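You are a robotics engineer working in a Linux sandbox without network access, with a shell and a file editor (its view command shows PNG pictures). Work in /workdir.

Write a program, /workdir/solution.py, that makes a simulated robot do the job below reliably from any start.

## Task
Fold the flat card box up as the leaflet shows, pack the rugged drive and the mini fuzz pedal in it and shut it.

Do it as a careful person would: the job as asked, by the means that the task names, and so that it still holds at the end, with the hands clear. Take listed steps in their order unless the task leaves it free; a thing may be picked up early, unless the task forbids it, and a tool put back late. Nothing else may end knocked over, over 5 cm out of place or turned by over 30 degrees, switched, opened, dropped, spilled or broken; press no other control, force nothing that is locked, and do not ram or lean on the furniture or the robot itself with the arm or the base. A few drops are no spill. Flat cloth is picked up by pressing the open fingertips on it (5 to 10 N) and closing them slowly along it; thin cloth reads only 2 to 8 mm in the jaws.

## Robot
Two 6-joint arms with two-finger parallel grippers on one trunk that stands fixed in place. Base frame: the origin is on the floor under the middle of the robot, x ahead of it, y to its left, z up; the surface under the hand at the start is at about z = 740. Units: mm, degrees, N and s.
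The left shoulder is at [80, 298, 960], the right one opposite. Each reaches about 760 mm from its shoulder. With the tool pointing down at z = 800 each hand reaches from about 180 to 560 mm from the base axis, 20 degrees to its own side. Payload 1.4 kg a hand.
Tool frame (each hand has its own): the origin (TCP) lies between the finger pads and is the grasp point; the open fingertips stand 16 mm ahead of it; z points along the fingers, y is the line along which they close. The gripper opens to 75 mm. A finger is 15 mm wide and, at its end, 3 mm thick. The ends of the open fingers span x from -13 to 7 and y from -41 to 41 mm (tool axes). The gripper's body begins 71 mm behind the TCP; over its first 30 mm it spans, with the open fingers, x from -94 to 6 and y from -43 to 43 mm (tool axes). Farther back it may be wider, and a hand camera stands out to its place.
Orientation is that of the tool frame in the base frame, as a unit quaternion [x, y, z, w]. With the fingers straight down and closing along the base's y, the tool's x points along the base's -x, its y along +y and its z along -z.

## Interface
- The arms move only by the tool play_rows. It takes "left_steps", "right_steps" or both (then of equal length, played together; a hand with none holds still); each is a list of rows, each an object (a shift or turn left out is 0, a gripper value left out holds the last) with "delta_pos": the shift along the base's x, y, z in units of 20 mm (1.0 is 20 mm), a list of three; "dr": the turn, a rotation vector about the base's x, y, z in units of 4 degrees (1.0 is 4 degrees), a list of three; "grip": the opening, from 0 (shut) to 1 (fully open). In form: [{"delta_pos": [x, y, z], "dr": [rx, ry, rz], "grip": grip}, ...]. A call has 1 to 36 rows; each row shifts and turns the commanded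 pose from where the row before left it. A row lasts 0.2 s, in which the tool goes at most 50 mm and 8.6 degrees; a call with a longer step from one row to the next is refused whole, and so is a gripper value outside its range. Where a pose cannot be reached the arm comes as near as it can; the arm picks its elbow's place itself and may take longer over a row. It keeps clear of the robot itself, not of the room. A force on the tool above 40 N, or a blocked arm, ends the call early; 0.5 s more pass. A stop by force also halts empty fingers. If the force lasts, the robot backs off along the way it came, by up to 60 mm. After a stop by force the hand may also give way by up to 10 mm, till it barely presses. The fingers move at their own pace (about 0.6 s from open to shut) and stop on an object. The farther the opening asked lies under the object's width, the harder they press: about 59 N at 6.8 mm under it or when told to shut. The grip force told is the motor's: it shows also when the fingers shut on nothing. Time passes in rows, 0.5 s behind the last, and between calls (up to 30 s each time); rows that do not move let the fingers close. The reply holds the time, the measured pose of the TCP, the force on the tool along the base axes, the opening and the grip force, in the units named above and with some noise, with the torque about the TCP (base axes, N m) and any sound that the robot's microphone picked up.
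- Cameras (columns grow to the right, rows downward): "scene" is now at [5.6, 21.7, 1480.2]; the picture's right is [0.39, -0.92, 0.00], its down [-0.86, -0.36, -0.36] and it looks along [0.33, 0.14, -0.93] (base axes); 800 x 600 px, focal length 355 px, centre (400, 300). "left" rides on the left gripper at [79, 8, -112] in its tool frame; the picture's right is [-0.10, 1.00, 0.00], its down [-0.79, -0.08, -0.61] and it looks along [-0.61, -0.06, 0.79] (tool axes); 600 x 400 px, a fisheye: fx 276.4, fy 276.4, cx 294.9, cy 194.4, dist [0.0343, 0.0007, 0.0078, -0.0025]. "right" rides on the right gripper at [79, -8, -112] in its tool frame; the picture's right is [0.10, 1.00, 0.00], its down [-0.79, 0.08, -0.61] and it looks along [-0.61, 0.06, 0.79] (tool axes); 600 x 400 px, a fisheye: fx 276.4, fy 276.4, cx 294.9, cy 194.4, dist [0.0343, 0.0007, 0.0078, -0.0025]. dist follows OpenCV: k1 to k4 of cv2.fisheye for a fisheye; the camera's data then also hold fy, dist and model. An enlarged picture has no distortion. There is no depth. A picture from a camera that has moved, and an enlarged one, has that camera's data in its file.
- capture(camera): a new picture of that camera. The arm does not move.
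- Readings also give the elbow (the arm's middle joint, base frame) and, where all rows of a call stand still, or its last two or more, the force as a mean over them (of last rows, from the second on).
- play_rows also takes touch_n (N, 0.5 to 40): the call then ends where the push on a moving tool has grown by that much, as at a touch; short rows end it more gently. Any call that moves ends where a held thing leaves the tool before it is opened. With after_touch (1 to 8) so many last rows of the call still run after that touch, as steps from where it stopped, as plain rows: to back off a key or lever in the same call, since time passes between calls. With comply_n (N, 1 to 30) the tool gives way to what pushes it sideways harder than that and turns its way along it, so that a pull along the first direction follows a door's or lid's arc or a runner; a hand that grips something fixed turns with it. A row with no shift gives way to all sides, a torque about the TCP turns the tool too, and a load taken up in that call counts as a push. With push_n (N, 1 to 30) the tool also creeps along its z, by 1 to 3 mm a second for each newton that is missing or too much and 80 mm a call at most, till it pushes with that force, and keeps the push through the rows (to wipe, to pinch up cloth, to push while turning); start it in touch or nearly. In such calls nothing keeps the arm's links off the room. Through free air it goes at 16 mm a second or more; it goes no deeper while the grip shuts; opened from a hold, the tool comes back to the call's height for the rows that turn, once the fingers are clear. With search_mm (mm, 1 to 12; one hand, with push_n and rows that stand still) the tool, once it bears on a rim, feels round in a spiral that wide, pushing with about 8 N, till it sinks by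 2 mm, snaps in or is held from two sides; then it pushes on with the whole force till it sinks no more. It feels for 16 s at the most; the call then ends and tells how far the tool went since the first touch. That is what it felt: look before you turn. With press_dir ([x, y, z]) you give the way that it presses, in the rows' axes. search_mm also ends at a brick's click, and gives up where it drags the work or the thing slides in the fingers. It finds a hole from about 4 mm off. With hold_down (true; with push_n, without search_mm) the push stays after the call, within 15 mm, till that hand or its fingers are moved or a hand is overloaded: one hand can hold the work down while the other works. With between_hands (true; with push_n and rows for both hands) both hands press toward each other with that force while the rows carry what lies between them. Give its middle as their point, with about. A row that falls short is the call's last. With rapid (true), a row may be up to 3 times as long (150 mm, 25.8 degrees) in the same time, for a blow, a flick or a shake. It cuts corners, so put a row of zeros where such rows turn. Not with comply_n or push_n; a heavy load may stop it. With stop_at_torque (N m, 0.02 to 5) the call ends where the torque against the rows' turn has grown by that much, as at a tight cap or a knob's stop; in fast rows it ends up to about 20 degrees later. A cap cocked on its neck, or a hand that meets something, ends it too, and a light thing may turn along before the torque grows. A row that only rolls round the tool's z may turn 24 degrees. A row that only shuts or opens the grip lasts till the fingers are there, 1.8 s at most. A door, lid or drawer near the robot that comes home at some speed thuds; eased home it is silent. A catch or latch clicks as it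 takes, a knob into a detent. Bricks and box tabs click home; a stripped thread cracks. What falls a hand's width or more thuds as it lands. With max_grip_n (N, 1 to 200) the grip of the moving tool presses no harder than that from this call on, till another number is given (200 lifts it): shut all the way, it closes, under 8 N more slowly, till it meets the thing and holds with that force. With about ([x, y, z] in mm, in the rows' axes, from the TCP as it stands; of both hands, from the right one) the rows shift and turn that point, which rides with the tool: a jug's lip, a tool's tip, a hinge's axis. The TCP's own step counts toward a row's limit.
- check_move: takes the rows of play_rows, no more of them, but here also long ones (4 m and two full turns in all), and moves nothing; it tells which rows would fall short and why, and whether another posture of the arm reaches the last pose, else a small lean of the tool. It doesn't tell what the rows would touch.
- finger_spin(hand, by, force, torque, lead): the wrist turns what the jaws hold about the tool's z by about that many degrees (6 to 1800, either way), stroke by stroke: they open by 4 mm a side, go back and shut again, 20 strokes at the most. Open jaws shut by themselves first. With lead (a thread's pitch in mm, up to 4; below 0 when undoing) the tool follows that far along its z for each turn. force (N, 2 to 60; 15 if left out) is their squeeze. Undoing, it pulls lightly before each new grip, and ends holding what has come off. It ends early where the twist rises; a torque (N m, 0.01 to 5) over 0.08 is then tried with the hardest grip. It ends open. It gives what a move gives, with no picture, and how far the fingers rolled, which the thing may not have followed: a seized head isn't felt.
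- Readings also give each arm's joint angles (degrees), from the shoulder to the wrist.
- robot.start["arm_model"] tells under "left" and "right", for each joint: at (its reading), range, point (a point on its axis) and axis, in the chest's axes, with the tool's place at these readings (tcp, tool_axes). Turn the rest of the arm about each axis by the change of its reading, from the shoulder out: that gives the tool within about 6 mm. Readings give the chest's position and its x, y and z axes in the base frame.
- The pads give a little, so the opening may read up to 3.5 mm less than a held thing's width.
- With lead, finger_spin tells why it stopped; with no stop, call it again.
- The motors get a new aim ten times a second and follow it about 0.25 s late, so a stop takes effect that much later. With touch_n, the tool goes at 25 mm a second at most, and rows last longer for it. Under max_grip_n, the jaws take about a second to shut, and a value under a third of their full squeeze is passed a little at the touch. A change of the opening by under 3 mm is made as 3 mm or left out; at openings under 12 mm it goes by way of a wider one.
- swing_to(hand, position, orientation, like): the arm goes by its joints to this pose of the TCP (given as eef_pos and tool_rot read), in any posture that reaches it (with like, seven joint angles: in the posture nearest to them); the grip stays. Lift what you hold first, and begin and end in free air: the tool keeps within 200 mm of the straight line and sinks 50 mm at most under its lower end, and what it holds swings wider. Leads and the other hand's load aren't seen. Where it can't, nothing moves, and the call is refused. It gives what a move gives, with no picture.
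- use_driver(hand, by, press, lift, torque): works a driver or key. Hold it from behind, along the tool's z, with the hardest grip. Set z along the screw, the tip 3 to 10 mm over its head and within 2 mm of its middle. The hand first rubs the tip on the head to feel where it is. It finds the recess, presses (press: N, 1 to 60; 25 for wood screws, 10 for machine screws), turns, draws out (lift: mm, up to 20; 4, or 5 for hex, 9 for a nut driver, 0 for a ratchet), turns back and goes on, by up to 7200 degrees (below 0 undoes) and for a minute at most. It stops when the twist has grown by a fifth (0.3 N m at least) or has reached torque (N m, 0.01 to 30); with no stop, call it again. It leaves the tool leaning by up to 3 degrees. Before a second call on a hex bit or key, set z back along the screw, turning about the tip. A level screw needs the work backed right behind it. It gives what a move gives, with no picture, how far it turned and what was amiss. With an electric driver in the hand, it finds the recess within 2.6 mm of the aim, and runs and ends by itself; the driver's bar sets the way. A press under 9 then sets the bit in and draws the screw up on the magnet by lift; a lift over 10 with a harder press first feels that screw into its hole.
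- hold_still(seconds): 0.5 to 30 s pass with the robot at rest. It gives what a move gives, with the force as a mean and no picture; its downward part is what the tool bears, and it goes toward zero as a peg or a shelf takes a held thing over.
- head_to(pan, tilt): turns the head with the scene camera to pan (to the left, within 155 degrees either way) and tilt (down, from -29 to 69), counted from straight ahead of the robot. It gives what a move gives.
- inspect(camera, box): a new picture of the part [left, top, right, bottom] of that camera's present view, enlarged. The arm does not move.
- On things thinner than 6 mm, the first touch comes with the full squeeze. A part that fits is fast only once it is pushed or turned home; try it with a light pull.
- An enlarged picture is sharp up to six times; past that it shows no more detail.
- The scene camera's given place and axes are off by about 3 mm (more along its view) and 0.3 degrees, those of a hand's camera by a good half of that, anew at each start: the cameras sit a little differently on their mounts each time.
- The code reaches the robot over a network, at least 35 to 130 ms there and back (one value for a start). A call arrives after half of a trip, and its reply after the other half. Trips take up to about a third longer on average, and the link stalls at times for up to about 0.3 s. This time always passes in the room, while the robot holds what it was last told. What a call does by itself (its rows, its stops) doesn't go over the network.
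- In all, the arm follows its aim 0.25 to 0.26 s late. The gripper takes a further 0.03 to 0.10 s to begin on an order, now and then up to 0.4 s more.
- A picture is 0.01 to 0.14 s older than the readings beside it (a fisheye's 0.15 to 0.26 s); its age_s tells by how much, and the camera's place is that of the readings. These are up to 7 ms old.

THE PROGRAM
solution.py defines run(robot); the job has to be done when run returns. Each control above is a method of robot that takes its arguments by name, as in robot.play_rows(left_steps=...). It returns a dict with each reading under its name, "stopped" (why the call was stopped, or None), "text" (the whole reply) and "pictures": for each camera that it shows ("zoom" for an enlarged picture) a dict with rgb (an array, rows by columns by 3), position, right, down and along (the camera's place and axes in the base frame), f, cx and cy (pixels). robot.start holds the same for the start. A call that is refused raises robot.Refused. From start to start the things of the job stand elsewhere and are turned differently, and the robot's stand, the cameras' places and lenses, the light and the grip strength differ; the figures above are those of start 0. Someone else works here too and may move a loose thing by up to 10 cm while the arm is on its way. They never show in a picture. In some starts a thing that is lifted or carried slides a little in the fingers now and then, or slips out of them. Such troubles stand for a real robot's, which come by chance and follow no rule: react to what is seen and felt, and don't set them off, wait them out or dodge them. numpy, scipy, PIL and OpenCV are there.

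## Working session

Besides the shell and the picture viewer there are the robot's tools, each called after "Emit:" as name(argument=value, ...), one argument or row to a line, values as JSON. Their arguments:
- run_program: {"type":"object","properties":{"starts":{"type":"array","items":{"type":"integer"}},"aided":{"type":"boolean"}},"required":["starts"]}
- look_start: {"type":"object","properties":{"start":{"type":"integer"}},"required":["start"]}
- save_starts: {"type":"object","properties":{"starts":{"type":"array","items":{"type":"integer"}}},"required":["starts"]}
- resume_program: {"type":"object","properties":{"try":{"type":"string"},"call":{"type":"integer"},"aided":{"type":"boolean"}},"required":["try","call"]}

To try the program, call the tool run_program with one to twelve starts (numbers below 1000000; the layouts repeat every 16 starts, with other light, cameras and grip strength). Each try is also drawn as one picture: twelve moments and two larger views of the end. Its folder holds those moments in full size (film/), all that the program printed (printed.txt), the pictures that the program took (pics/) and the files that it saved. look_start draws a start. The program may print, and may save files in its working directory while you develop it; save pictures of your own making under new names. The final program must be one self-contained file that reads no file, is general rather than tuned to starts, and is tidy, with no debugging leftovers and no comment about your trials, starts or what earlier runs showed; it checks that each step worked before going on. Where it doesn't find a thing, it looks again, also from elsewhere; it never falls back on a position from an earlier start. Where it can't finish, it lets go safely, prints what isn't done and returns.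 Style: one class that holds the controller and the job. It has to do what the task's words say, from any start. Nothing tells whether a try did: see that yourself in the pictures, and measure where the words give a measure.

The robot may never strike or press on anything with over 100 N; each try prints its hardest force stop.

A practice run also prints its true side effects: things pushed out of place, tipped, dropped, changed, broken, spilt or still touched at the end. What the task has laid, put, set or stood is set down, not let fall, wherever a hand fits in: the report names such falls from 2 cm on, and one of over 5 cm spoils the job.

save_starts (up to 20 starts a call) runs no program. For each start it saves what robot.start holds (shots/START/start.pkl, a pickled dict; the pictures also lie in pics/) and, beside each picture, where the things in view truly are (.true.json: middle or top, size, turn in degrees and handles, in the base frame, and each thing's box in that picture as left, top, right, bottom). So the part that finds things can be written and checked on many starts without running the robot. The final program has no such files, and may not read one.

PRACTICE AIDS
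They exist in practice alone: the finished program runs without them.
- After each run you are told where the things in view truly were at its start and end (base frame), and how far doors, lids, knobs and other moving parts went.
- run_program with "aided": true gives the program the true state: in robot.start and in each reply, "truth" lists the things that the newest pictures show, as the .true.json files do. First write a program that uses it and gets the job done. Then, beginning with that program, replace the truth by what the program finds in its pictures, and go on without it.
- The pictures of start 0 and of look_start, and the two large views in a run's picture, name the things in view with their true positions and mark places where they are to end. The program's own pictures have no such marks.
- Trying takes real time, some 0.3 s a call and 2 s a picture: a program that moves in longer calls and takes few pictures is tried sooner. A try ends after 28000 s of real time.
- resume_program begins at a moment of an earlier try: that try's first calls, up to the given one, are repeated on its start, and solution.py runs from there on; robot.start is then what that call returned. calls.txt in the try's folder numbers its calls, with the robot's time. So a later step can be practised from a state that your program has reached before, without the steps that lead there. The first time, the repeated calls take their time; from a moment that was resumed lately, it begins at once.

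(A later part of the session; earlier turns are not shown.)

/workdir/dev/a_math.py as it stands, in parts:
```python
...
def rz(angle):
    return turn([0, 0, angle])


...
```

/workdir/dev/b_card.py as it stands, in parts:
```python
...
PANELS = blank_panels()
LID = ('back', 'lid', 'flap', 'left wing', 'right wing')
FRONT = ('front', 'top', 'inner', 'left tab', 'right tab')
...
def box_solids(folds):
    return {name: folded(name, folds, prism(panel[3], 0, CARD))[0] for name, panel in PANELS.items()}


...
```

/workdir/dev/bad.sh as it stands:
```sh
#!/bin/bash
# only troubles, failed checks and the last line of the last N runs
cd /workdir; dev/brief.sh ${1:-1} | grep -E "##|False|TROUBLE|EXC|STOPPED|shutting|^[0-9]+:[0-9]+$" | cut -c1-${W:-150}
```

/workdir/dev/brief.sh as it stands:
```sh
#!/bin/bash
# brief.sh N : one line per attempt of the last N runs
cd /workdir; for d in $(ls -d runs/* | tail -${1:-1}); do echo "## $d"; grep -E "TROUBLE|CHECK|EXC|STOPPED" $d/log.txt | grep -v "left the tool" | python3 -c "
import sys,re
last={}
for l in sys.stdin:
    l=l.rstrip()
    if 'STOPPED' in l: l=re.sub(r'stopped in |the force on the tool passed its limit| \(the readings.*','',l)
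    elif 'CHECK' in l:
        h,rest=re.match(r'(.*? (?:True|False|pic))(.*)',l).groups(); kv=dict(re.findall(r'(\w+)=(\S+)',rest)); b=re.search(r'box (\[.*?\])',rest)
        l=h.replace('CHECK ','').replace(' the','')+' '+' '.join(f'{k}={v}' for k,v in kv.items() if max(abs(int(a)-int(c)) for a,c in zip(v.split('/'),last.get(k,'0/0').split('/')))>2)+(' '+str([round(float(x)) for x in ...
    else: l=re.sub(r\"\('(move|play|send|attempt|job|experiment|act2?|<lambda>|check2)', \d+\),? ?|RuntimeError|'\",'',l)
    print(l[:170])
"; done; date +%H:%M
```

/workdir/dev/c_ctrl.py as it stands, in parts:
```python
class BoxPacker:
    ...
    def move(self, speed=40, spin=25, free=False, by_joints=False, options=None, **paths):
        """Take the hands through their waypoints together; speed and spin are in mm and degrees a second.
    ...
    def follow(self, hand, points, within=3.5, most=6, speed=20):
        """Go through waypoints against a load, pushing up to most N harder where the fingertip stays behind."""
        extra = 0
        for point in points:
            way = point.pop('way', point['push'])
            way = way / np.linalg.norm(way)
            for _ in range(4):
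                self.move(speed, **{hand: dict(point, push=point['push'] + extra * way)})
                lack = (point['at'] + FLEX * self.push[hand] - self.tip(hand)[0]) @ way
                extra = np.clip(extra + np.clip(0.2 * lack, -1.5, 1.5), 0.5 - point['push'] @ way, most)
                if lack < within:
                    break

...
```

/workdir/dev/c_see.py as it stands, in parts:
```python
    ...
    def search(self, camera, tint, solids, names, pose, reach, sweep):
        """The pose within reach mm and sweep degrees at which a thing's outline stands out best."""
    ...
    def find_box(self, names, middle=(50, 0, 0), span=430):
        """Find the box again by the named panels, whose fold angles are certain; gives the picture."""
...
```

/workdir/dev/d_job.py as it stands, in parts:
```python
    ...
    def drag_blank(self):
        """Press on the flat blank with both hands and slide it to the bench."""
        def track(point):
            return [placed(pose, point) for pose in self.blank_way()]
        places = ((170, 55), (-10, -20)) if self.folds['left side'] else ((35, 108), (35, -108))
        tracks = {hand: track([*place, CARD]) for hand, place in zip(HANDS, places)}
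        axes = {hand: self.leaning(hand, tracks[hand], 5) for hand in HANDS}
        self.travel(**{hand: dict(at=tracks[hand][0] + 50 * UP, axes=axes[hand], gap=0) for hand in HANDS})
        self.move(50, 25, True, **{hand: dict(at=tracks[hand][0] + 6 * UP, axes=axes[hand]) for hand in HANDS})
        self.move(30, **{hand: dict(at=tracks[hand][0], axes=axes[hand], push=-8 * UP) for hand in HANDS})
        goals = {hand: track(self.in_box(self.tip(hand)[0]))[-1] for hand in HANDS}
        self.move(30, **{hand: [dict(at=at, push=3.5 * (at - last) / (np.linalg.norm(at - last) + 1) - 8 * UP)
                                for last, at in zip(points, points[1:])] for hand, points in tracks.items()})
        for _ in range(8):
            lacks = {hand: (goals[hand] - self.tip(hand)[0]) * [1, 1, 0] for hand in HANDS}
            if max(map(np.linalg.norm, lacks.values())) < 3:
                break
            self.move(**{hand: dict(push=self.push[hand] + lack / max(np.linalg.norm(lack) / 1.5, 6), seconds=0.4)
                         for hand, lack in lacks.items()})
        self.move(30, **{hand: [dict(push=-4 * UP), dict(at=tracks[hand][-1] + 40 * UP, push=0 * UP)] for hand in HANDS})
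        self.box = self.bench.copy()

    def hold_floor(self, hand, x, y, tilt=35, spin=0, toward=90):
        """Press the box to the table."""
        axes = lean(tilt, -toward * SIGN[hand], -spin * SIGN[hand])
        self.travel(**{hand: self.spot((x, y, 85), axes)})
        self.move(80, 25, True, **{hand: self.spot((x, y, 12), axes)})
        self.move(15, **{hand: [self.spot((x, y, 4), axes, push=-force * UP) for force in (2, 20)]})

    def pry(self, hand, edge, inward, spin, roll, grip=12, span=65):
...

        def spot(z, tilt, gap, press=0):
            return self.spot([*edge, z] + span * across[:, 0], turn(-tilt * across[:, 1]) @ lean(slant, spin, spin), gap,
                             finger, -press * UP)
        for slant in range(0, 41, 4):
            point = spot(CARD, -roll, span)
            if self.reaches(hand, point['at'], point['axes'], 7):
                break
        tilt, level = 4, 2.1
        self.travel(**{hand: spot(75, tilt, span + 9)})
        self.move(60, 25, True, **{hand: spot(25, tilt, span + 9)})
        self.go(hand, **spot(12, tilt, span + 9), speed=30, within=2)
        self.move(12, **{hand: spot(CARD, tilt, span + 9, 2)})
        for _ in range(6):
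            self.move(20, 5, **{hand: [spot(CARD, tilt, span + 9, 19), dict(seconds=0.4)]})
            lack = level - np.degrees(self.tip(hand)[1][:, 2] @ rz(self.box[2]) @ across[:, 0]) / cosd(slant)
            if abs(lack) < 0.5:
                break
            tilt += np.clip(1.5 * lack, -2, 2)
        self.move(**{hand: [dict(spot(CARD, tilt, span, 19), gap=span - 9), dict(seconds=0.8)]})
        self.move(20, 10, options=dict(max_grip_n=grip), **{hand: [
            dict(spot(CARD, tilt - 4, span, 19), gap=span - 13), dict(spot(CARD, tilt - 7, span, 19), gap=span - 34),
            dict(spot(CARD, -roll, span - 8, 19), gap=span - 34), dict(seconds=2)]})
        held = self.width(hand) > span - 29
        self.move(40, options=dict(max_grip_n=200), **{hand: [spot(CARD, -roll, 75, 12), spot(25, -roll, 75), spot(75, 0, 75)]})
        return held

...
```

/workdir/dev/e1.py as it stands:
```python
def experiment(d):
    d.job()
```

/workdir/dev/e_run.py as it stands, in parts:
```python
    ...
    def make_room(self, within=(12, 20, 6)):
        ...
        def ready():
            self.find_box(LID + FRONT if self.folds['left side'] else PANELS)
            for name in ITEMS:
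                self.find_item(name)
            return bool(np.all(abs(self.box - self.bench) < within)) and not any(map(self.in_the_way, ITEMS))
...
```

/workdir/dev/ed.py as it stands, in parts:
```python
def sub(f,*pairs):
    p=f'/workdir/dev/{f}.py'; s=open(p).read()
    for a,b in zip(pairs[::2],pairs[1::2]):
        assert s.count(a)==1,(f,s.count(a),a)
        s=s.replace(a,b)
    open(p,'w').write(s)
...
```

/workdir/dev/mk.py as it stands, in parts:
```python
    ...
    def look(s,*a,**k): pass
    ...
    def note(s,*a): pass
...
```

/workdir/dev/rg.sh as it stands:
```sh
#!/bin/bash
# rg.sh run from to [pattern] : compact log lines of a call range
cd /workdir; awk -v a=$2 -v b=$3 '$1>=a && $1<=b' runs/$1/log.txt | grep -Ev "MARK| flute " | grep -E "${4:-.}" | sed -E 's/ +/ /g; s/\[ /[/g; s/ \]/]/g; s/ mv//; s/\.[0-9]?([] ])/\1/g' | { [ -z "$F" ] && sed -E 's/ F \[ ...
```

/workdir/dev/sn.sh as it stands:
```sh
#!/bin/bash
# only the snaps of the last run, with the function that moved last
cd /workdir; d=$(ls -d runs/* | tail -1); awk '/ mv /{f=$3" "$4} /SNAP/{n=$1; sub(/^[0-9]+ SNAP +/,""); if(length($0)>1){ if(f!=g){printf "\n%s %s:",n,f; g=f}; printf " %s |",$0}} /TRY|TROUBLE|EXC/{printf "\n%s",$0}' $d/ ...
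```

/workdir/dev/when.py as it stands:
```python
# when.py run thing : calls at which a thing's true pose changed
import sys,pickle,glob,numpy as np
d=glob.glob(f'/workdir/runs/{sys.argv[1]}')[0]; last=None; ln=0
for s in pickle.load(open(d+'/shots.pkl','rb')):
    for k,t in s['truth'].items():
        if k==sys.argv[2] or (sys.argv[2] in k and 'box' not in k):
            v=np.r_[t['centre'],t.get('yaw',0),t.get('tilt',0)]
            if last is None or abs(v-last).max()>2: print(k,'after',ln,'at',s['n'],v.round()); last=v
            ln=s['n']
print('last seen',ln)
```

View /workdir/pics/m.png

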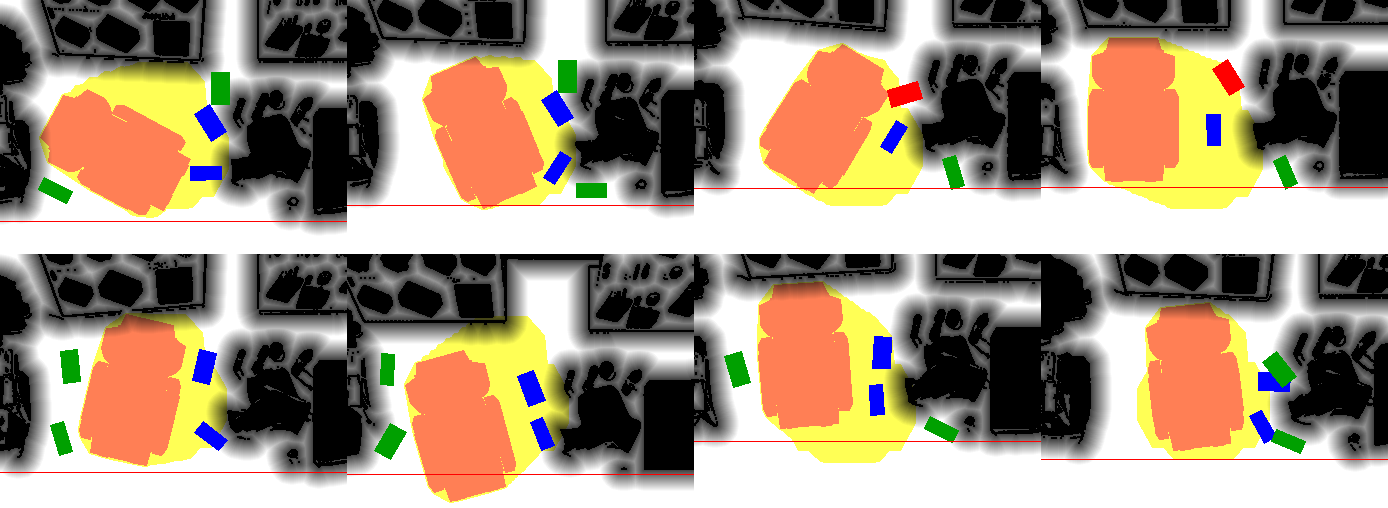

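```bash
cd /workdir && python3 - <<'E'
exec(open('dev/ed.py').read())
sub('d_job','''        self.box = self.bench.copy()

    def hold_floor''','''
    def hold_floor''','tilt, level = 4, 2.1','tilt, level = 5, 3.0',
'''            if abs(lack) < 0.5:''','''            self.note('tilt', tilt, level - lack, np.array(self.now[hand + '_wrist_torque']) @ rz(self.box[2]) @ across[:, 1] * 100)
            if abs(lack) < 0.5:''',
'tilt += np.clip(1.5 * lack, -2, 2)','tilt = min(tilt + np.clip(1.5 * lack, -2, 2), 8)',
'''        for _ in range(6):
            self.move(20, 5''','''        for _ in range(4):
            self.move(20, 5''')
sub('e_run','''            self.find_box(LID + FRONT if self.folds['left side'] else PANELS)
''','''            flat = LID + FRONT if self.folds['left side'] else PANELS
            self.box = self.search(self.look(), 'card', box_solids(self.folds), flat, self.bench, 350, 90)
            self.find_box(flat)
''')
E
cat > dev/pry.sh <<'E'
#!/bin/bash
cd /workdir; for d in $(ls -d runs/* | tail -${1:-1}); do echo -n "${d#*_}: "; awk '/ tilt /{t=$3"/"$4"/"int($5)} / mv pry /{w[++n]=$NF; h=$4} /CHECK/{if(t!=""){printf "%s%s %s w%d,%d %s; ",h,($5=="front"?"F":""),t,w[n-2],w[n-1],(w[n-1]>36?"OK":"--")}; t=""}' $d/log.txt; echo; done
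E
chmod +x dev/pry.sh; python3 dev/mk.py dev/e1.py
```

```text
(no output)
```

Emit:
run_program(
  starts=[9,11,12,13,14,15],
  aided=true,
)

```text
start 9: the program ran to its end; ended at 1136 s after 606 calls; force stops 0; side effects: none; picture: runs/111_start9/film.png
truly, at the start (base frame, mm): flat card box middle [394.0, 47.0, 741.0], turned -71.0 degrees; rugged drive middle [507.0, -165.0, 749.0], turned 179.0 degrees; flat card box inside top [396.0, 48.0, 743.0], turned -71.0 degrees; mini fuzz pedal middle [299.0, -156.0, 756.0], turned -137.0 degrees; dust brush middle [500.0, -255.0, 776.0], turned -90.0 degrees; duster middle [386.0, -344.0, 756.0], its own corners [[372.0, -228.0, 742.0], [313.0, -317.0, 741.0], [302.0, -437.0, 741.0], [453.0, -351.0, 741.0]], 29% lying open; swab tube middle [500.0, -315.0, 780.0], turned -90.0 degrees; flat card box left front ear middle [272.0, 124.0, 741.0], turned to -0.0 degrees (shut 90.0, open 0.0); flat card box left side middle [357.0, 154.0, 741.0], turned to 0.0 degrees (shut 90.0, open 0.0); flat card box right front ear middle [346.0, -89.0, 741.0], turned to -0.0 degrees (shut 90.0, open 0.0); flat card box front wall middle [311.0, 18.0, 741.0], turned to -0.0 degrees (shut 90.0, open 0.0); flat card box wall top middle [287.0, 10.0, 741.0], turned to -0.0 degrees (shut 90.0, open 0.0); flat card box inner wall middle [264.0, 2.0, 741.0], turned to -0.0 degrees (shut 90.0, open 0.0); flat card box right side middle [431.0, -59.0, 741.0], turned to 0.0 degrees (shut 90.0, open 0.0); flat card box left back ear middle [440.0, 183.0, 741.0], turned to 0.0 degrees (shut 90.0, open 0.0); flat card box back wall middle [478.0, 77.0, 741.0], turned to -0.0 degrees (shut 90.0, open 0.0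)
truly, at the end (base frame, mm): flat card box middle [397.0, 69.0, 741.0], turned -88.0 degrees; rugged drive middle [401.0, 102.0, 752.0], turned -89.0 degrees; flat card box inside top [398.0, 69.0, 743.0], turned -88.0 degrees; cleaner bottle cap middle [241.0, -420.0, 748.0], turned 90.0 degrees; folded teal t-shirt middle [365.0, 457.0, 771.0], turned -89.0 degrees; duster middle [386.0, -344.0, 756.0], its own corners [[372.0, -228.0, 742.0], [313.0, -317.0, 741.0], [302.0, -437.0, 741.0], [453.0, -351.0, 741.0]], 29% lying open; folded teal t-shirt middle [373.0, 462.0, 750.0], turned -91.0 degrees; head cleaner bottle middle [495.0, -435.0, 780.0], turned -90.0 degrees; swab tube middle [500.0, -315.0, 780.0], turned -90.0 degrees; flat card box left front ear middle [331.0, 132.0, 763.0], turned to 89.5 degrees (shut 90.0, open 0.0); flat card box left side middle [394.0, 161.0, 763.0], turned to 89.5 degrees (shut 90.0, open 0.0); flat card box left lid wing middle [399.0, 152.0, 768.0], turned to 102.8 degrees (shut 90.0, open 0.0); dust brush middle [500.0, -255.0, 776.0], turned -90.0 degrees; caddy middle [364.0, -600.0, 766.0], turned -90.0 degrees; flat card box wall top middle [333.0, 67.0, 785.0], turned to 86.1 degrees (shut 90.0, open 0.0); splicing tape roll middle [550.0, -370.0, 746.0], turned -90.0 degrees
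truly, parts that move: flat card box left front ear turns from 90 (shut) to 0 (open) degrees: -0 at the start, -49 to 142.7 on the way, 89.5 at the end; flat card box left side turns from 90 (shut) to 0 (open) degrees: 0 at the start, 0 to 152 on the way, 89.5 at the end; flat card box right front ear turns from 90 (shut) to 0 (open) degrees: -0 at the start, -70.1 to 135 on the way, 89.5 at the end; flat card box front wall turns from 90 (shut) to 0 (open) degrees: -0 at the start, -0.2 to 92 on the way, 89.3 at the end; flat card box wall top turns from 90 (shut) to 0 (open) degrees: -0 at the start, -0 to 98.1 on the way, 86.1 at the end; flat card box inner wall turns from 90 (shut) to 0 (open) degrees: -0 at the start, -0 to 109.3 on the way, 93 at the end; flat card box right side turns from 90 (shut) to 0 (open) degrees: 0 at the start, 0 to 158.2 on the way, 89.8 at the end; flat card box left back ear turns from 90 (shut) to 0 (open) degrees: 0 at the start, -49 to 160.6 on the way, 92.5 at the end
locking the front wall: the inner wall slipped from under the finger
locking the front wall: the inner wall slipped from under the finger

start 11: the program ran to its end; ended at 1003 s after 522 calls; force stops 1, the hardest at 40 N; side effects: none; picture: runs/111_start11/film.png
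truly, at the start (base frame, mm): flat card box middle [370.0, 47.0, 741.0], turned -76.0 degrees; rugged drive middle [413.0, -160.0, 749.0], turned -11.0 degrees; flat card box inside top [371.0, 47.0, 743.0], turned -76.0 degrees; mini fuzz pedal middle [298.0, -165.0, 756.0], turned 147.0 degrees; flat card box front wall middle [284.0, 26.0, 741.0], turned to -0.0 degrees (shut 90.0, open 0.0); flat card box wall top middle [260.0, 20.0, 741.0], turned to -0.0 degrees (shut 90.0, open 0.0); flat card box inner wall middle [236.0, 14.0, 741.0], turned to 0.0 degrees (shut 90.0, open 0.0); flat card box left front ear middle [255.0, 135.0, 741.0], turned to -0.0 degrees (shut 90.0, open 0.0); flat card box left side middle [343.0, 157.0, 741.0], turned to 0.0 degrees (shut 90.0, open 0.0); flat card box right front ear middle [309.0, -84.0, 741.0], turned to -0.0 degrees (shut 90.0, open 0.0); flat card box right side middle [397.0, -63.0, 741.0], turned to 0.0 degrees (shut 90.0, open 0.0); duster middle [386.0, -344.0, 756.0], its own corners [[372.0, -228.0, 742.0], [313.0, -317.0, 741.0], [302.0, -437.0, 741.0], [453.0, -351.0, 741.0]], 29% lying open; flat card box back wall middle [455.0, 68.0, 741.0], turned to -0.0 degrees (shut 90.0, open 0.0); dust brush middle [500.0, -255.0, 776.0], turned -90.0 degrees; swab tube middle [500.0, -315.0, 780.0], turned -90.0 degrees; flat card box left back ear middle [428.0, 177.0, 741.0], turned to 0.0 degrees (shut 90.0, open 0.0)
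truly, at the end (base frame, mm): flat card box middle [389.0, 75.0, 741.0], turned -89.0 degrees; rugged drive middle [394.0, 106.0, 752.0], turned -89.0 degrees; flat card box inside top [390.0, 75.0, 743.0], turned -89.0 degrees; mini fuzz pedal middle [298.0, -165.0, 756.0], turned 147.0 degrees; cleaner bottle cap middle [241.0, -420.0, 748.0], turned 90.0 degrees; folded teal t-shirt middle [365.0, 457.0, 771.0], turned -89.0 degrees; duster middle [386.0, -344.0, 756.0], its own corners [[372.0, -228.0, 742.0], [313.0, -317.0, 741.0], [302.0, -437.0, 741.0], [453.0, -351.0, 741.0]], 29% lying open; folded teal t-shirt middle [373.0, 462.0, 750.0], turned -91.0 degrees; head cleaner bottle middle [495.0, -435.0, 780.0], turned -90.0 degrees; flat card box left front ear middle [324.0, 139.0, 763.0], turned to 89.6 degrees (shut 90.0, open 0.0); swab tube middle [500.0, -315.0, 780.0], turned -90.0 degrees; flat card box left side middle [387.0, 167.0, 763.0], turned to 89.6 degrees (shut 90.0, open 0.0); dust brush middle [500.0, -255.0, 776.0], turned -90.0 degrees; caddy middle [364.0, -600.0, 766.0], turned -90.0 degrees; flat card box wall top middle [325.0, 74.0, 785.0], turned to 76.2 degrees (shut 90.0, open 0.0); flat card box left back ear middle [449.0, 144.0, 763.0], turned to 94.6 degrees (shut 90.0, open 0.0)
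truly, parts that move: flat card box front wall turns from 90 (shut) to 0 (open) degrees: -0 at the start, -0.3 to 92 on the way, 89.5 at the end; flat card box wall top turns from 90 (shut) to 0 (open) degrees: -0 at the start, -0 to 96 on the way, 76.2 at the end; flat card box inner wall turns from 90 (shut) to 0 (open) degrees: 0 at the start, 0 to 110.5 on the way, 102.5 at the end; flat card box left front ear turns from 90 (shut) to 0 (open) degrees: -0 at the start, -70.1 to 140.7 on the way, 89.6 at the end; flat card box left side turns from 90 (shut) to 0 (open) degrees: 0 at the start, 0 to 158.1 on the way, 89.6 at the end; flat card box right front ear turns from 90 (shut) to 0 (open) degrees: -0 at the start, -28.9 to 139.1 on the way, 89.5 at the end; flat card box right side turns from 90 (shut) to 0 (open) degrees: 0 at the start, 0 to 146.9 on the way, 88.5 at the end; flat card box back wall turns from 90 (shut) to 0 (open) degrees: -0 at the start, -0 to 90.8 on the way, 43.8 at the end
  r = _umath_linalg.det(a, signature=signature)
EXC

start 12: the program ran to its end; ended at 989 s after 509 calls; force stops 0; side effects: none; picture: runs/111_start12/film.png
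truly, at the start (base frame, mm): flat card box middle [441.0, 22.0, 741.0], turned -90.0 degrees; rugged drive middle [571.0, -219.0, 749.0], turned 153.0 degrees; flat card box inside top [443.0, 22.0, 743.0], turned -90.0 degrees; mini fuzz pedal middle [374.0, -228.0, 756.0], turned 29.0 degrees; flat card box inner wall middle [303.0, 22.0, 741.0], turned to -0.0 degrees (shut 90.0, open 0.0); flat card box wall top middle [328.0, 22.0, 741.0], turned to -0.0 degrees (shut 90.0, open 0.0); cleaner bottle cap middle [341.0, -470.0, 748.0], turned 90.0 degrees; flat card box front wall middle [353.0, 22.0, 741.0], turned to -0.0 degrees (shut 90.0, open 0.0); flat card box left front ear middle [350.0, 135.0, 741.0], turned to -0.0 degrees (shut 90.0, open 0.0); flat card box right front ear middle [351.0, -91.0, 741.0], turned to -0.0 degrees (shut 90.0, open 0.0); flat card box left side middle [441.0, 135.0, 741.0], turned to 0.0 degrees (shut 90.0, open 0.0); flat card box right side middle [441.0, -91.0, 741.0], turned to 0.0 degrees (shut 90.0, open 0.0); duster middle [486.0, -394.0, 756.0], its own corners [[472.0, -278.0, 742.0], [413.0, -367.0, 741.0], [402.0, -487.0, 741.0], [553.0, -401.0, 741.0]], 29% lying open; flat card box back wall middle [529.0, 22.0, 741.0], turned to -0.0 degrees (shut 90.0, open 0.0); flat card box left back ear middle [528.0, 135.0, 741.0], turned to 0.0 degrees (shut 90.0, open 0.0); flat card box right back ear middle [529.0, -91.0, 741.0], turned to 0.0 degrees (shut 90.0, open 0.0)
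truly, at the end (base frame, mm): flat card box middle [403.0, 73.0, 741.0], turned -89.0 degrees; rugged drive middle [407.0, 103.0, 752.0], turned 91.0 degrees; flat card box inside top [405.0, 73.0, 743.0], turned -89.0 degrees; cleaner bottle cap middle [341.0, -470.0, 748.0], turned 90.0 degrees; folded teal t-shirt middle [465.0, 407.0, 771.0], turned -89.0 degrees; folded teal t-shirt middle [473.0, 412.0, 750.0], turned -91.0 degrees; duster middle [486.0, -394.0, 756.0], its own corners [[472.0, -278.0, 742.0], [413.0, -367.0, 741.0], [402.0, -487.0, 741.0], [553.0, -401.0, 741.0]], 29% lying open; flat card box left front ear middle [338.0, 136.0, 763.0], turned to 89.5 degrees (shut 90.0, open 0.0); flat card box left side middle [401.0, 164.0, 763.0], turned to 89.7 degrees (shut 90.0, open 0.0); flat card box left lid wing middle [405.0, 156.0, 769.0], turned to 102.8 degrees (shut 90.0, open 0.0); flat card box wall top middle [340.0, 71.0, 785.0], turned to 84.4 degrees (shut 90.0, open 0.0); flat card box front wall middle [336.0, 71.0, 763.0], turned to 89.3 degrees (shut 90.0, open 0.0); flat card box lid flap middle [348.0, 71.0, 767.0], turned to 86.8 degrees (shut 90.0, open 0.0); flat card box left back ear middle [464.0, 142.0, 763.0], turned to 90.3 degrees (shut 90.0, open 0.0); flat card box inner wall middle [343.0, 71.0, 764.0], turned to 94.6 degrees (shut 90.0, open 0.0); flat card box lid middle [410.0, 73.0, 785.0], turned to 92.7 degrees (shut 90.0, open 0.0)
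truly, parts that move: flat card box inner wall turns from 90 (shut) to 0 (open) degrees: -0 at the start, -1.4 to 109.3 on the way, 94.6 at the end; flat card box wall top turns from 90 (shut) to 0 (open) degrees: -0 at the start, -0.8 to 98.6 on the way, 84.4 at the end; flat card box front wall turns from 90 (shut) to 0 (open) degrees: -0 at the start, -0 to 92.7 on the way, 89.3 at the end; flat card box left front ear turns from 90 (shut) to 0 (open) degrees: -0 at the start, -30.5 to 144.1 on the way, 89.5 at the end; flat card box right front ear turns from 90 (shut) to 0 (open) degrees: -0 at the start, -47.7 to 140.3 on the way, 89.5 at the end; flat card box left side turns from 90 (shut) to 0 (open) degrees: 0 at the start, 0 to 147.3 on the way, 89.7 at the end; flat card box right side turns from 90 (shut) to 0 (open) degrees: 0 at the start, 0 to 151.8 on the way, 89.5 at the end; flat card box back wall turns from 90 (shut) to 0 (open) degrees: -0 at the start, -0.1 to 90.7 on the way, 87.2 at the end

start 13: the program ran to its end; ended at 1168 s after 614 calls; force stops 0; side effects: none; picture: runs/111_start13/film.png
truly, at the start (base frame, mm): flat card box middle [332.0, 72.0, 741.0], turned -71.0 degrees; rugged drive middle [481.0, -154.0, 749.0], turned -56.0 degrees; flat card box inside top [333.0, 72.0, 743.0], turned -71.0 degrees; mini fuzz pedal middle [343.0, -172.0, 756.0], turned 107.0 degrees; flat card box left side middle [296.0, 179.0, 741.0], turned to 0.0 degrees (shut 90.0, open 0.0); flat card box back wall middle [415.0, 100.0, 741.0], turned to -0.0 degrees (shut 90.0, open 0.0); flat card box front wall middle [248.0, 43.0, 741.0], turned to -0.0 degrees (shut 90.0, open 0.0); flat card box left back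 ear middle [379.0, 207.0, 741.0], turned to 0.0 degrees (shut 90.0, open 0.0); flat card box left front ear middle [210.0, 150.0, 741.0], turned to -0.0 degrees (shut 90.0, open 0.0); flat card box wall top middle [225.0, 35.0, 741.0], turned to -0.0 degrees (shut 90.0, open 0.0); flat card box inner wall middle [202.0, 27.0, 741.0], turned to -0.0 degrees (shut 90.0, open 0.0); flat card box right side middle [368.0, -36.0, 741.0], turned to 0.0 degrees (shut 90.0, open 0.0); flat card box lid middle [494.0, 126.0, 741.0], turned to -0.0 degrees (shut 90.0, open 0.0); flat card box right back ear middle [451.0, -7.0, 741.0], turned to 0.0 degrees (shut 90.0, open 0.0); flat card box right front ear middle [283.0, -64.0, 741.0], turned to 0.0 degrees (shut 90.0, open 0.0); flat card box left lid wing middle [464.0, 225.0, 741.0], turned to 0.0 degrees (shut 90.0, open 0.0)
truly, at the end (base frame, mm): flat card box middle [402.0, 75.0, 741.0], turned -89.0 degrees; rugged drive middle [403.0, 105.0, 752.0], turned -89.0 degrees; flat card box inside top [403.0, 75.0, 743.0], turned -89.0 degrees; cleaner bottle cap middle [241.0, -420.0, 748.0], turned 90.0 degrees; folded teal t-shirt middle [365.0, 457.0, 771.0], turned -89.0 degrees; duster middle [386.0, -344.0, 756.0], its own corners [[372.0, -228.0, 742.0], [313.0, -317.0, 741.0], [302.0, -437.0, 741.0], [453.0, -351.0, 741.0]], 29% lying open; folded teal t-shirt middle [373.0, 462.0, 750.0], turned -91.0 degrees; head cleaner bottle middle [495.0, -435.0, 780.0], turned -90.0 degrees; swab tube middle [500.0, -315.0, 780.0], turned -90.0 degrees; flat card box left front ear middle [337.0, 138.0, 763.0], turned to 89.5 degrees (shut 90.0, open 0.0); flat card box left side middle [400.0, 166.0, 763.0], turned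 to 89.7 degrees (shut 90.0, open 0.0); flat card box left lid wing middle [404.0, 158.0, 769.0], turned to 103.0 degrees (shut 90.0, open 0.0); dust brush middle [500.0, -255.0, 776.0], turned -90.0 degrees; caddy middle [364.0, -600.0, 766.0], turned -90.0 degrees; flat card box wall top middle [338.0, 73.0, 785.0], turned to 80.4 degrees (shut 90.0, open 0.0); splicing tape roll middle [550.0, -370.0, 746.0], turned -90.0 degrees
truly, parts that move: flat card box left side turns from 90 (shut) to 0 (open) degrees: 0 at the start, 0 to 150.7 on the way, 89.7 at the end; flat card box back wall turns from 90 (shut) to 0 (open) degrees: -0 at the start, -0.1 to 90.8 on the way, 87.4 at the end; flat card box front wall turns from 90 (shut) to 0 (open) degrees: -0 at the start, -0.2 to 91.9 on the way, 89.4 at the end; flat card box left back ear turns from 90 (shut) to 0 (open) degrees: 0 at the start, -44.1 to 161.5 on the way, 93.3 at the end; flat card box left front ear turns from 90 (shut) to 0 (open) degrees: -0 at the start, -44.1 to 143.5 on the way, 89.5 at the end; flat card box wall top turns from 90 (shut) to 0 (open) degrees: -0 at the start, -0 to 97.6 on the way, 80.4 at the end; flat card box inner wall turns from 90 (shut) to 0 (open) degrees: -0 at the start, -0 to 109.9 on the way, 98.5 at the end; flat card box right side turns from 90 (shut) to 0 (open) degrees: 0 at the start, 0 to 147.7 on the way, 89.7 at the end
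locking the front wall: the inner wall slipped from under the finger

start 14: the program ran to its end; ended at 983 s after 520 calls; force stops 0; side effects: none; picture: runs/111_start14/film.png
truly, at the start (base frame, mm): flat card box middle [351.0, 148.0, 741.0], turned -104.0 degrees; rugged drive middle [499.0, -144.0, 749.0], turned -76.0 degrees; flat card box inside top [353.0, 147.0, 743.0], turned -104.0 degrees; mini fuzz pedal middle [295.0, -167.0, 756.0], turned -84.0 degrees; flat card box front wall middle [265.0, 169.0, 741.0], turned to -0.0 degrees (shut 90.0, open 0.0); flat card box wall top middle [241.0, 174.0, 741.0], turned to -0.0 degrees (shut 90.0, open 0.0); flat card box inner wall middle [217.0, 180.0, 741.0], turned to 0.0 degrees (shut 90.0, open 0.0); flat card box right side middle [324.0, 38.0, 741.0], turned to 0.0 degrees (shut 90.0, open 0.0); flat card box right front ear middle [236.0, 59.0, 741.0], turned to -0.0 degrees (shut 90.0, open 0.0); flat card box right back ear middle [409.0, 17.0, 741.0], turned to 0.0 degrees (shut 90.0, open 0.0); flat card box left front ear middle [290.0, 279.0, 741.0], turned to -0.0 degrees (shut 90.0, open 0.0); dust brush middle [500.0, -255.0, 776.0], turned -90.0 degrees; flat card box left side middle [378.0, 257.0, 741.0], turned to 0.0 degrees (shut 90.0, open 0.0); flat card box back wall middle [437.0, 126.0, 741.0], turned to -0.0 degrees (shut 90.0, open 0.0); duster middle [386.0, -344.0, 756.0], its own corners [[372.0, -228.0, 742.0], [313.0, -317.0, 741.0], [302.0, -437.0, 741.0], [453.0, -351.0, 741.0]], 29% lying open; swab tube middle [500.0, -315.0, 780.0], turned -90.0 degrees
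truly, at the end (base frame, mm): flat card box middle [387.0, 74.0, 741.0], turned -89.0 degrees; rugged drive middle [391.0, 105.0, 752.0], turned -89.0 degrees; flat card box inside top [389.0, 74.0, 743.0], turned -89.0 degrees; mini fuzz pedal middle [295.0, -167.0, 756.0], turned -84.0 degrees; cleaner bottle cap middle [241.0, -420.0, 748.0], turned 90.0 degrees; folded teal t-shirt middle [365.0, 457.0, 771.0], turned -89.0 degrees; duster middle [386.0, -344.0, 756.0], its own corners [[372.0, -228.0, 742.0], [313.0, -317.0, 741.0], [302.0, -437.0, 741.0], [453.0, -351.0, 741.0]], 29% lying open; folded teal t-shirt middle [373.0, 462.0, 750.0], turned -91.0 degrees; head cleaner bottle middle [495.0, -435.0, 780.0], turned -90.0 degrees; swab tube middle [500.0, -315.0, 780.0], turned -90.0 degrees; flat card box left front ear middle [323.0, 138.0, 764.0], turned to 89.6 degrees (shut 90.0, open 0.0); flat card box left side middle [386.0, 166.0, 763.0], turned to 88.4 degrees (shut 90.0, open 0.0); dust brush middle [500.0, -255.0, 776.0], turned -90.0 degrees; caddy middle [364.0, -600.0, 766.0], turned -90.0 degrees; flat card box wall top middle [324.0, 73.0, 786.0], turned to 73.7 degrees (shut 90.0, open 0.0); flat card box left back ear middle [448.0, 142.0, 764.0], turned to 93.2 degrees (shut 90.0, open 0.0)
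truly, parts that move: flat card box front wall turns from 90 (shut) to 0 (open) degrees: -0 at the start, -0.2 to 91.1 on the way, 89.6 at the end; flat card box wall top turns from 90 (shut) to 0 (open) degrees: -0 at the start, -0 to 98 on the way, 73.7 at the end; flat card box inner wall turns from 90 (shut) to 0 (open) degrees: 0 at the start, -0.6 to 111.3 on the way, 104.9 at the end; flat card box right side turns from 90 (shut) to 0 (open) degrees: 0 at the start, 0 to 151.1 on the way, 88.5 at the end; flat card box right front ear turns from 90 (shut) to 0 (open) degrees: -0 at the start, -45.3 to 145 on the way, 89.6 at the end; flat card box right back ear turns from 90 (shut) to 0 (open) degrees: 0 at the start, -45.3 to 162.5 on the way, 93 at the end; flat card box left front ear turns from 90 (shut) to 0 (open) degrees: -0 at the start, -37 to 143 on the way, 89.6 at the end; flat card box left side turns from 90 (shut) to 0 (open) degrees: 0 at the start, 0 to 148.9 on the way, 88.4 at the end
  r = _umath_linalg.det(a, signature=signature)
EXC

start 15: the program ran to its end; ended at 1251 s after 680 calls; force stops 0; side effects: none; picture: runs/111_start15/film.png
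truly, at the start (base frame, mm): flat card box middle [380.0, 167.0, 741.0], turned -73.0 degrees; rugged drive middle [559.0, -45.0, 749.0], turned -125.0 degrees; flat card box inside top [382.0, 167.0, 743.0], turned -73.0 degrees; mini fuzz pedal middle [368.0, -75.0, 756.0], turned -23.0 degrees; flat card box left side middle [348.0, 275.0, 741.0], turned to 0.0 degrees (shut 90.0, open 0.0); flat card box left front ear middle [261.0, 249.0, 741.0], turned to -0.0 degrees (shut 90.0, open 0.0); flat card box front wall middle [296.0, 142.0, 741.0], turned to -0.0 degrees (shut 90.0, open 0.0); flat card box wall top middle [272.0, 135.0, 741.0], turned to -0.0 degrees (shut 90.0, open 0.0); flat card box inner wall middle [248.0, 128.0, 741.0], turned to -0.0 degrees (shut 90.0, open 0.0); flat card box left back ear middle [432.0, 300.0, 741.0], turned to 0.0 degrees (shut 90.0, open 0.0); flat card box right front ear middle [326.0, 33.0, 741.0], turned to 0.0 degrees (shut 90.0, open 0.0); flat card box back wall middle [465.0, 192.0, 741.0], turned to -0.0 degrees (shut 90.0, open 0.0); flat card box right side middle [413.0, 59.0, 741.0], turned to 0.0 degrees (shut 90.0, open 0.0); flat card box left lid wing middle [518.0, 315.0, 741.0], turned to 0.0 degrees (shut 90.0, open 0.0); flat card box lid middle [544.0, 216.0, 741.0], turned to -0.0 degrees (shut 90.0, open 0.0); flat card box right back ear middle [497.0, 84.0, 741.0], turned to 0.0 degrees (shut 90.0, open 0.0)
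truly, at the end (base frame, mm): flat card box middle [393.0, 85.0, 741.0], turned -83.0 degrees; rugged drive middle [393.0, 118.0, 752.0], turned -83.0 degrees; flat card box inside top [394.0, 85.0, 743.0], turned -83.0 degrees; cleaner bottle cap middle [291.0, -320.0, 748.0], turned 90.0 degrees; folded teal t-shirt middle [414.0, 557.0, 771.0], turned -89.0 degrees; duster middle [436.0, -244.0, 756.0], its own corners [[422.0, -128.0, 742.0], [363.0, -217.0, 741.0], [352.0, -337.0, 741.0], [504.0, -250.0, 741.0]], 29% lying open; flat card box left side middle [382.0, 176.0, 763.0], turned to 89.5 degrees (shut 90.0, open 0.0); flat card box left lid wing middle [387.0, 168.0, 770.0], turned to 102.8 degrees (shut 90.0, open 0.0); caddy middle [414.0, -500.0, 766.0], turned -90.0 degrees; folded teal t-shirt middle [423.0, 562.0, 750.0], turned -91.0 degrees; head cleaner bottle middle [545.0, -335.0, 780.0], turned -90.0 degrees; flat card box left back ear middle [448.0, 159.0, 763.0], turned to 89.3 degrees (shut 90.0, open 0.0); flat card box wall top middle [330.0, 77.0, 785.0], turned to 86.3 degrees (shut 90.0, open 0.0); flat card box lid flap middle [338.0, 78.0, 770.0], turned to 87.5 degrees (shut 90.0, open 0.0); flat card box front wall middle [326.0, 77.0, 763.0], turned to 89.3 degrees (shut 90.0, open 0.0); flat card box inner wall middle [334.0, 78.0, 764.0], turned to 92.7 degrees (shut 90.0, open 0.0)
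truly, parts that move: flat card box left side turns from 90 (shut) to 0 (open) degrees: 0 at the start, 0 to 150.1 on the way, 89.5 at the end; flat card box left front ear turns from 90 (shut) to 0 (open) degrees: -0 at the start, -41.7 to 146.4 on the way, 89.6 at the end; flat card box front wall turns from 90 (shut) to 0 (open) degrees: -0 at the start, -0.2 to 91.6 on the way, 89.3 at the end; flat card box wall top turns from 90 (shut) to 0 (open) degrees: -0 at the start, -0 to 97.8 on the way, 86.3 at the end; flat card box inner wall turns from 90 (shut) to 0 (open) degrees: -0 at the start, -1.3 to 108.4 on the way, 92.7 at the end; flat card box left back ear turns from 90 (shut) to 0 (open) degrees: 0 at the start, -41.6 to 163.4 on the way, 89.3 at the end; flat card box right front ear turns from 90 (shut) to 0 (open) degrees: 0 at the start, -52.9 to 138.9 on the way, 89.6 at the end; flat card box back wall turns from 90 (shut) to 0 (open) degrees: -0 at the start, -0.3 to 90.8 on the way, 87 at the end
shutting the lid: the flap does not go in
```

```bash
cd /workdir && dev/bad.sh 6 | grep -v "making room"; dev/pry.sh 6
```

```text
## runs/111_start11
188 folding right side up False  [394,66,2]
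203 folding right side up False  [395,58,2]
461 STOPPED row 3 (right hand):  at 40 N
522 EXC [(fill, 1599), (pack, 1017), (grasps, 893), (clears_robot, 351), (turn_of, 44), (scipy.spatial.transform._rotation.Rotation.from_matrix, 1159)
## runs/111_start12
163 folding right side up False  [404,63,1]
509 shutting lid True lb=90/95 rb=90/95 T=84/85 I=95/95 B=87/88 L=93/90 fl=87/86 [401,76,2]
## runs/111_start13
395 TROUBLE [(lock_front, 1226)] (the inner wall slipped from under the finger)
403 locking front wall False ls=85/85 lf=83/0 rf=83/0 F=50/89 T=54/85 I=25/95 [400,68,4]
614 shutting lid True rb=92/96 T=80/85 I=98/95 B=87/88 L=92/90 fl=87/86 [403,75,2]
## runs/111_start14
138 folding left side up False  [395,79,-1]
198 folding right side up False  [394,79,-1]
326 folding front wall up False F=0/5 [399,73,0]
520 EXC [(fill, 1599), (pack, 1017), (grasps, 893), (clears_robot, 351), (turn_of, 44), (scipy.spatial.transform._rotation.Rotation.from_matrix, 1159)
## runs/111_start15
238 folding right side up False  [398,79,2]
253 folding right side up False  [398,71,3]
268 folding right side up False  [399,65,4]
647 TROUBLE [(shut_lid, 1442), (tuck_flap, 1422)] (the flap does not go in)
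654 shutting lid False lb=89/94 rb=89/93 T=86/85 I=93/95 B=85/47 L=77/45 [387,86,6]
680 shutting lid True B=87/88 L=92/90 fl=88/86 [392,86,7]
## runs/111_start9
324 TROUBLE [(lock_front, 1226)] (the inner wall slipped from under the finger)
332 locking front wall False rs=90/87 lf=83/0 rf=84/0 rb=93/94 F=32/89 T=55/85 I=20/95 [416,69,4]
358 locking front wall False rs=90/90 lf=86/0 [416,68,4]
367 TROUBLE [(lock_front, 1226)] (the inner wall slipped from under the finger)
375 locking front wall False ls=85/86 lf=83/0 F=49/89 I=26/95 [416,68,4]
606 shutting lid True rb=89/93 T=86/85 I=93/95 B=87/88 L=94/92 fl=86/86 [403,75,1]
12:03
start11: l 5/3.1/89 w57,54 OK; r 4.8/3.2/77 w55,31 --; r 4.8/2.8/79 w55,31 --; r 4.2/2.7/79 w56,52 OK; lF 4.4/3.4/76 w55,42 OK; 
start12: l 5/3.5/82 w56,51 OK; r 4.6/3.1/77 w56,32 --; r 4.7/3.0/75 w55,50 OK; 
start13: l 4.4/2.6/80 w56,53 OK; r 4.6/2.8/80 w56,50 OK; lF 5/2.9/81 w56,42 OK; 
start14: l 5.4/3.6/83 w56,32 --; l 4.3/2.7/93 w55,52 OK; r 5.1/2.9/81 w55,32 --; r 4.9/2.6/84 w56,52 OK; lF 3.8/2.7/51 w58,31 --; lF 5.2/3.0/92 w55,42 OK; 
start15: l 4.6/3.0/77 w55,51 OK; r 4.5/3.0/78 w55,30 --; r 4.7/2.6/81 w55,29 --; r 4.9/2.8/86 w56,31 --; r 5.0/2.5/79 w56,52 OK; lF 2.2/2.7/-89 w58,43 OK; 
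start9: l 4.5/2.6/72 w56,53 OK; r 4.6/3.0/71 w55,52 OK; lF 5.0/3.0/81 w55,43 OK; 
```

```bash
cd /workdir && dev/rg.sh 111_start9 280 400 "lock_front|CHECK.*wall up|crease [0-9]|click" | sed -E 's/lock_front l //; s/CHECK.* F=/F=/' | paste -sd'|' | sed 's/|[0-9]* \[-[19][0-9][0-9]* /\n&/g' | cut -c1-420; echo; dev/rg.sh 111_start13 380 420 "lock_front|click" | sed -E 's/lock_front l //' | paste -sd'|' | sed 's/|[0-9]* \[-[19][0-9][0-9]* /\n&/g' | cut -c1-330;  for r in 11 12 14 15; do dev/rg.sh 111_start$r 280 480 "lock_front" | sed -E 's/lock_front l //' | paste -sd'|' | cut -c1-260; done; dev/rg.sh 111_start15 628 680 "felt|tuck_flap l|TROU" | sed 's/tuck_flap l //' | paste -sd'|'
```

```text
300 crease 0 7 15 25.8|301 crease 31 7 23 17.2|302 crease 53 7 25 9.8|303 crease 69 8 24 6.6|304 crease 75 9 24 4.5|305 crease 79 11 24 3.7|306 crease 81 12 24 2.6|307 crease 83 14 23 1.2|308 crease 87 15 18 -19.8|316 F=0/45 T=55/56 I=2
|321 [-98 49 68] err [-1 -0 -0] w 0.0|322 [-70 50 64] err [3 0 0] w 3.8|323 [-61 50 54] err [6 0 0] w 37.1|324 [-75 50 36] err [-12 0 -5] w 52.8|324 TROUBLE [('lock_front', 1226)] RuntimeError('the inner wall slipped from under the finger')
|337 [-99 51 67] err [-2 1 -1] w 0.0|338 [-69 52 63] err [3 2 -0] w 3.8|339 [-62 52 53] err [6 2 0] w 37.4|340 [-39 51 55] err [22 1 14] w 52.1|341 [-45 52 48] err [6 2 15] w 38.8|342 [-46 52 45] err [6 2 19] w 38.8|343 [-48 51 43] err [6 1 23] w 33.6|344 [-52 51 42] err [6 1 26] w 26.2|345 [-55 52 43] err [7 2 30] w 18.5|346 [-61 52 43] err [4 2 30] w 5.2|347 [-62 50 43] err [-0 -0 29] w 0.0|348 [-62 49 45] err [-1 
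|363 [-98 51 68] err [-1 1 -0] w 0.0|364 [-69 51 63] err [4 1 -0] w 3.8|365 [-61 51 53] err [6 1 0] w 37.4|366 [-69 56 31] err [-7 6 -10] w 52.1|367 [-74 63 13] err [-22 13 -19] w 39.2|367 TROUBLE [('lock_front', 1226)] RuntimeError('the inner wall slipped from under the finger')
|380 [-98 50 68] err [-1 0 -0] w 0.0|381 [-70 50 64] err [3 0 0] w 3.8|382 [-62 50 53] err [6 0 -0] w 37.1|383 [-55 51 38] err [6 1 -2] w 52.5|384 [-51 54 24] err [1 4 -7] w 39.5|385 [-56 57 12] err [-3 7 -13] w 38.8|386 [-55 57 10] err [0 7 -10] w 33.6|387 [-56 57 8] err [2 7 -7] w 26.6|389 [-66 56 7] err [-4 6 -6] w 18.2|390 [-64 56 6] err [0 6 -5] w 8.8|391 [-64 56 7] err [-2 6 -7] w 10.1|392 TEXT ['heard: click, 

391 [-98 49 68] err [-1 -0 -0] w 0.0|392 [-69 51 64] err [4 1 1] w 4.0|393 [-60 50 54] err [8 0 0] w 37.6|394 [-67 55 32] err [-5 5 -8] w 52.1|395 [-72 67 15] err [-20 17 -17] w 38.9|395 TROUBLE [('lock_front', 1226)] RuntimeError('the inner wall slipped from under the finger')
|408 [-98 50 68] err [-0 0 -0] w 0.0|409 [-69 50 64] err [3 0 0] w 4.0|410 [-62 50 53] err [6 0 0] w 37.6|411 [-52 51 40] err [9 1 -1] w 52.5|412 [-51 55 24] err [0 5 -8] w 39.6|413 [-53 59 15] err [-0 9 -10] w 39.6|414 [-56 59 11] err [-1 9 -9] w 34.3|415 [-56 59 10] err [2 9 -6] w 26.1|416 [-59 58 10] err [3 8 -3] w 19.5|417 [
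365 [-98 51 68] err [-1 1 -0] w 0.0|366 [-70 50 64] err [3 0 1] w 4.0|367 [-62 50 54] err [5 0 0] w 37.4|368 [-53 51 40] err [9 1 -0] w 52.6|369 [-50 54 25] err [1 4 -7] w 39.1|370 [-54 56 14] err [-2 6 -11] w 39.2|371 [-55 57 10] err [-0 7 -9] w 33.5|372 [-54
318 [-97 51 69] err [0 1 0] w 0.0|319 [-73 50 62] err [0 -0 -0] w 3.8|320 [-62 50 54] err [5 0 0] w 37.1|321 [-55 51 39] err [6 1 -1] w 51.5|322 [-50 51 29] err [1 1 -3] w 38.6|323 [-50 54 17] err [1 4 -8] w 38.7|324 [-53 55 12] err [1 5 -7] w 34.4|325 [-55 54
370 [-97 50 67] err [-0 0 -1] w 0.0|371 [-71 50 64] err [2 0 0] w 4.0|372 [-62 50 53] err [6 0 -0] w 37.6|373 [-53 50 39] err [9 0 -1] w 51.4|374 [-51 50 27] err [0 0 -5] w 38.4|375 [-52 54 17] err [0 4 -8] w 38.6|376 [-54 54 13] err [0 4 -7] w 33.2|377 [-57 5
446 [-98 51 68] err [-1 1 -0] w 0.0|447 [-70 50 63] err [3 0 0] w 3.9|448 [-61 50 54] err [7 0 0] w 37.2|449 [-54 51 40] err [8 1 -1] w 51.9|450 [-51 51 28] err [0 1 -4] w 39.3|451 [-53 57 14] err [-0 7 -11] w 40.2|452 [-53 57 12] err [2 7 -8] w 33.6|453 [-54 
644 [-31 -19 83] err [6 0 2] w 74.4|644 felt 61 76.4|645 [-23 -20 82] err [8 -0 2] w 66.3|646 [-16 -18 78] err [7 1 1] w 47.1|646 felt 63 73.7|647 [-20 -18 61] err [8 1 6] w 47.4|647 felt 74 72.4|647 TROUBLE [('act', 1606), ('shut_lid', 1442), ('tuck_flap', 1422)] RuntimeError('the flap does not go in')|662 [-42 -16 78] err [-4 3 -2] w 74.7|662 felt 69 83.1|663 [-30 -18 82] err [1 1 2] w 66.6|664 [-21 -18 78] err [2 1 1] w 48.0|664 felt 65 76.9|665 [-23 -18 60] err [5 1 4] w 48.0|665 felt 76 74.4|667 [-24 -18 57] err [7 2 -8] w 51.3|668 [-31 -14 50] err [7 5 -1] w 51.3|668 felt 93 76.8
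```

```bash
cd /workdir && grep -E "^STIFF|^BACKL|^FLEX" dev/a_math.py; grep -A5 "^def friction" dev/a_math.py; for r in 9 11 12 13 14 15; do awk '/ tilt /{printf "%s%s/%s/%d",($1==p+1?">":" | "),$3,$4,$5; p=$1}' runs/111_start$r/log.txt; done; echo; grep -h " felt" runs/111_start{9,12,13}/log.txt runs/106_start{2,3}/log.txt | awk '{printf "%d ",$3}'; dev/brief.sh 1 | grep -E "front|ears" | cut -c1-130
```

```text
STIFFNESS = np.array([80.0, 80, 80, 10, 10, 10])
BACKLASH = np.array([0.18, 0.07, 0.0, 0.14, 0.15, 0.14])
FLEX = np.array([0.3, 0.3, 0.15])
def friction(q):
    """Degrees by which the joints trail their commands; the shoulder's grows with the weight that it bears."""
    points, axes = links('left', np.r_[0, q[1:]])
    x = points[:, 0] - points[0, 0]
    load = 9.81e-3 * (1.47 * x[1] / 2 + 0.98 * (x[1] + x[2]) / 2 + 0.87 * x[3] + 0.7 * (x[3] + 75 * axes[0, 2]))
    return np.array([0.41, 0.5 + 0.125 * abs(load), 1.1, 1.3, 1.0, 0.85])
 | 5/4.4/70>3.0/2.0/0>4.5/2.6/72 | 5/4.0/63>3.5/2.2/40>4.6/3.0/71 | 5/4.4/84>3.0/1.4/-33>5.0/3.0/81 | 5/3.1/89 | 5/3.9/83>3.7/2.2/27>4.8/3.2/77 | 5/4.0/77>3.5/2.1/16>4.8/2.8/79 | 5/4.3/82>3.1/2.3/32>4.2/2.7/79 | 5/4.6/84>3.0/2.1/38>4.4/3.4/76 | 5/3.5/82 | 5/4.1/88>3.4/2.2/2>4.6/3.1/77 | 5/4.0/82>3.5/2.2/22>4.7/3.0/75 | 5/4.4/73>3.0/2.1/-15>4.4/2.6/80 | 5/3.9/91>3.7/2.4/57>4.6/2.8/80 | 5/2.9/81 | 5/4.3/67>3.1/2.1/7>4.4/2.3/88>5.4/3.6/83 | 5/4.5/72>3.0/2.1/26>4.3/2.7/93 | 5/3.7/85>3.9/2.2/29>5.1/2.9/81 | 5/4.1/84>3.4/2.0/-38>4.9/2.6/84 | 5/4.4/79>3.0/1.6/36>5.0/3.8/82>3.8/2.7/51 | 5/4.2/76>3.2/1.7/45>5.2/3.0/92 | 5/4.4/76>3.0/1.9/7>4.6/3.0/77 | 5/4.3/79>3.0/2.0/39>4.5/3.0/78 | 5/4.3/73>3.1/1.9/23>4.7/2.6/81 | 5/4.1/74>3.3/1.9/0>4.9/2.8/86 | 5/4.1/79>3.3/1.9/-32>5.0/2.5/79 | 5/5.6/-71>3.0/3.5/-91>2.2/2.7/-89
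62 69 82 93 63 70 83 93 63 70 82 93 62 69 80 93 64 68 81 93 223 turning right ears in True rs=0/73 rf=0/78 rb=0/93 [403,70,5]
248 turning left ears in True lf=82/82 lb=93/94 [404,70,4]
316 folding front wall up True lf=85/82 F=0/45 T=55/56 I=26/0 [416,68,4]
324 TROUBLE [(lock_front, 1226)] (the inner wall slipped from under the finger)
332 locking front wall False rs=90/87 lf=83/0 rf=84/0 rb=93/94 F=32/89 T=55/85 I=20/95 [416,69,4]
358 locking front wall False rs=90/90 lf=86/0 [416,68,4]
367 TROUBLE [(lock_front, 1226)] (the inner wall slipped from under the finger)
375 locking front wall False ls=85/86 lf=83/0 F=49/89 I=26/95 [416,68,4]
401 locking front wall True ls=90/90 lf=90/0 T=78/85 [416,69,4]
```

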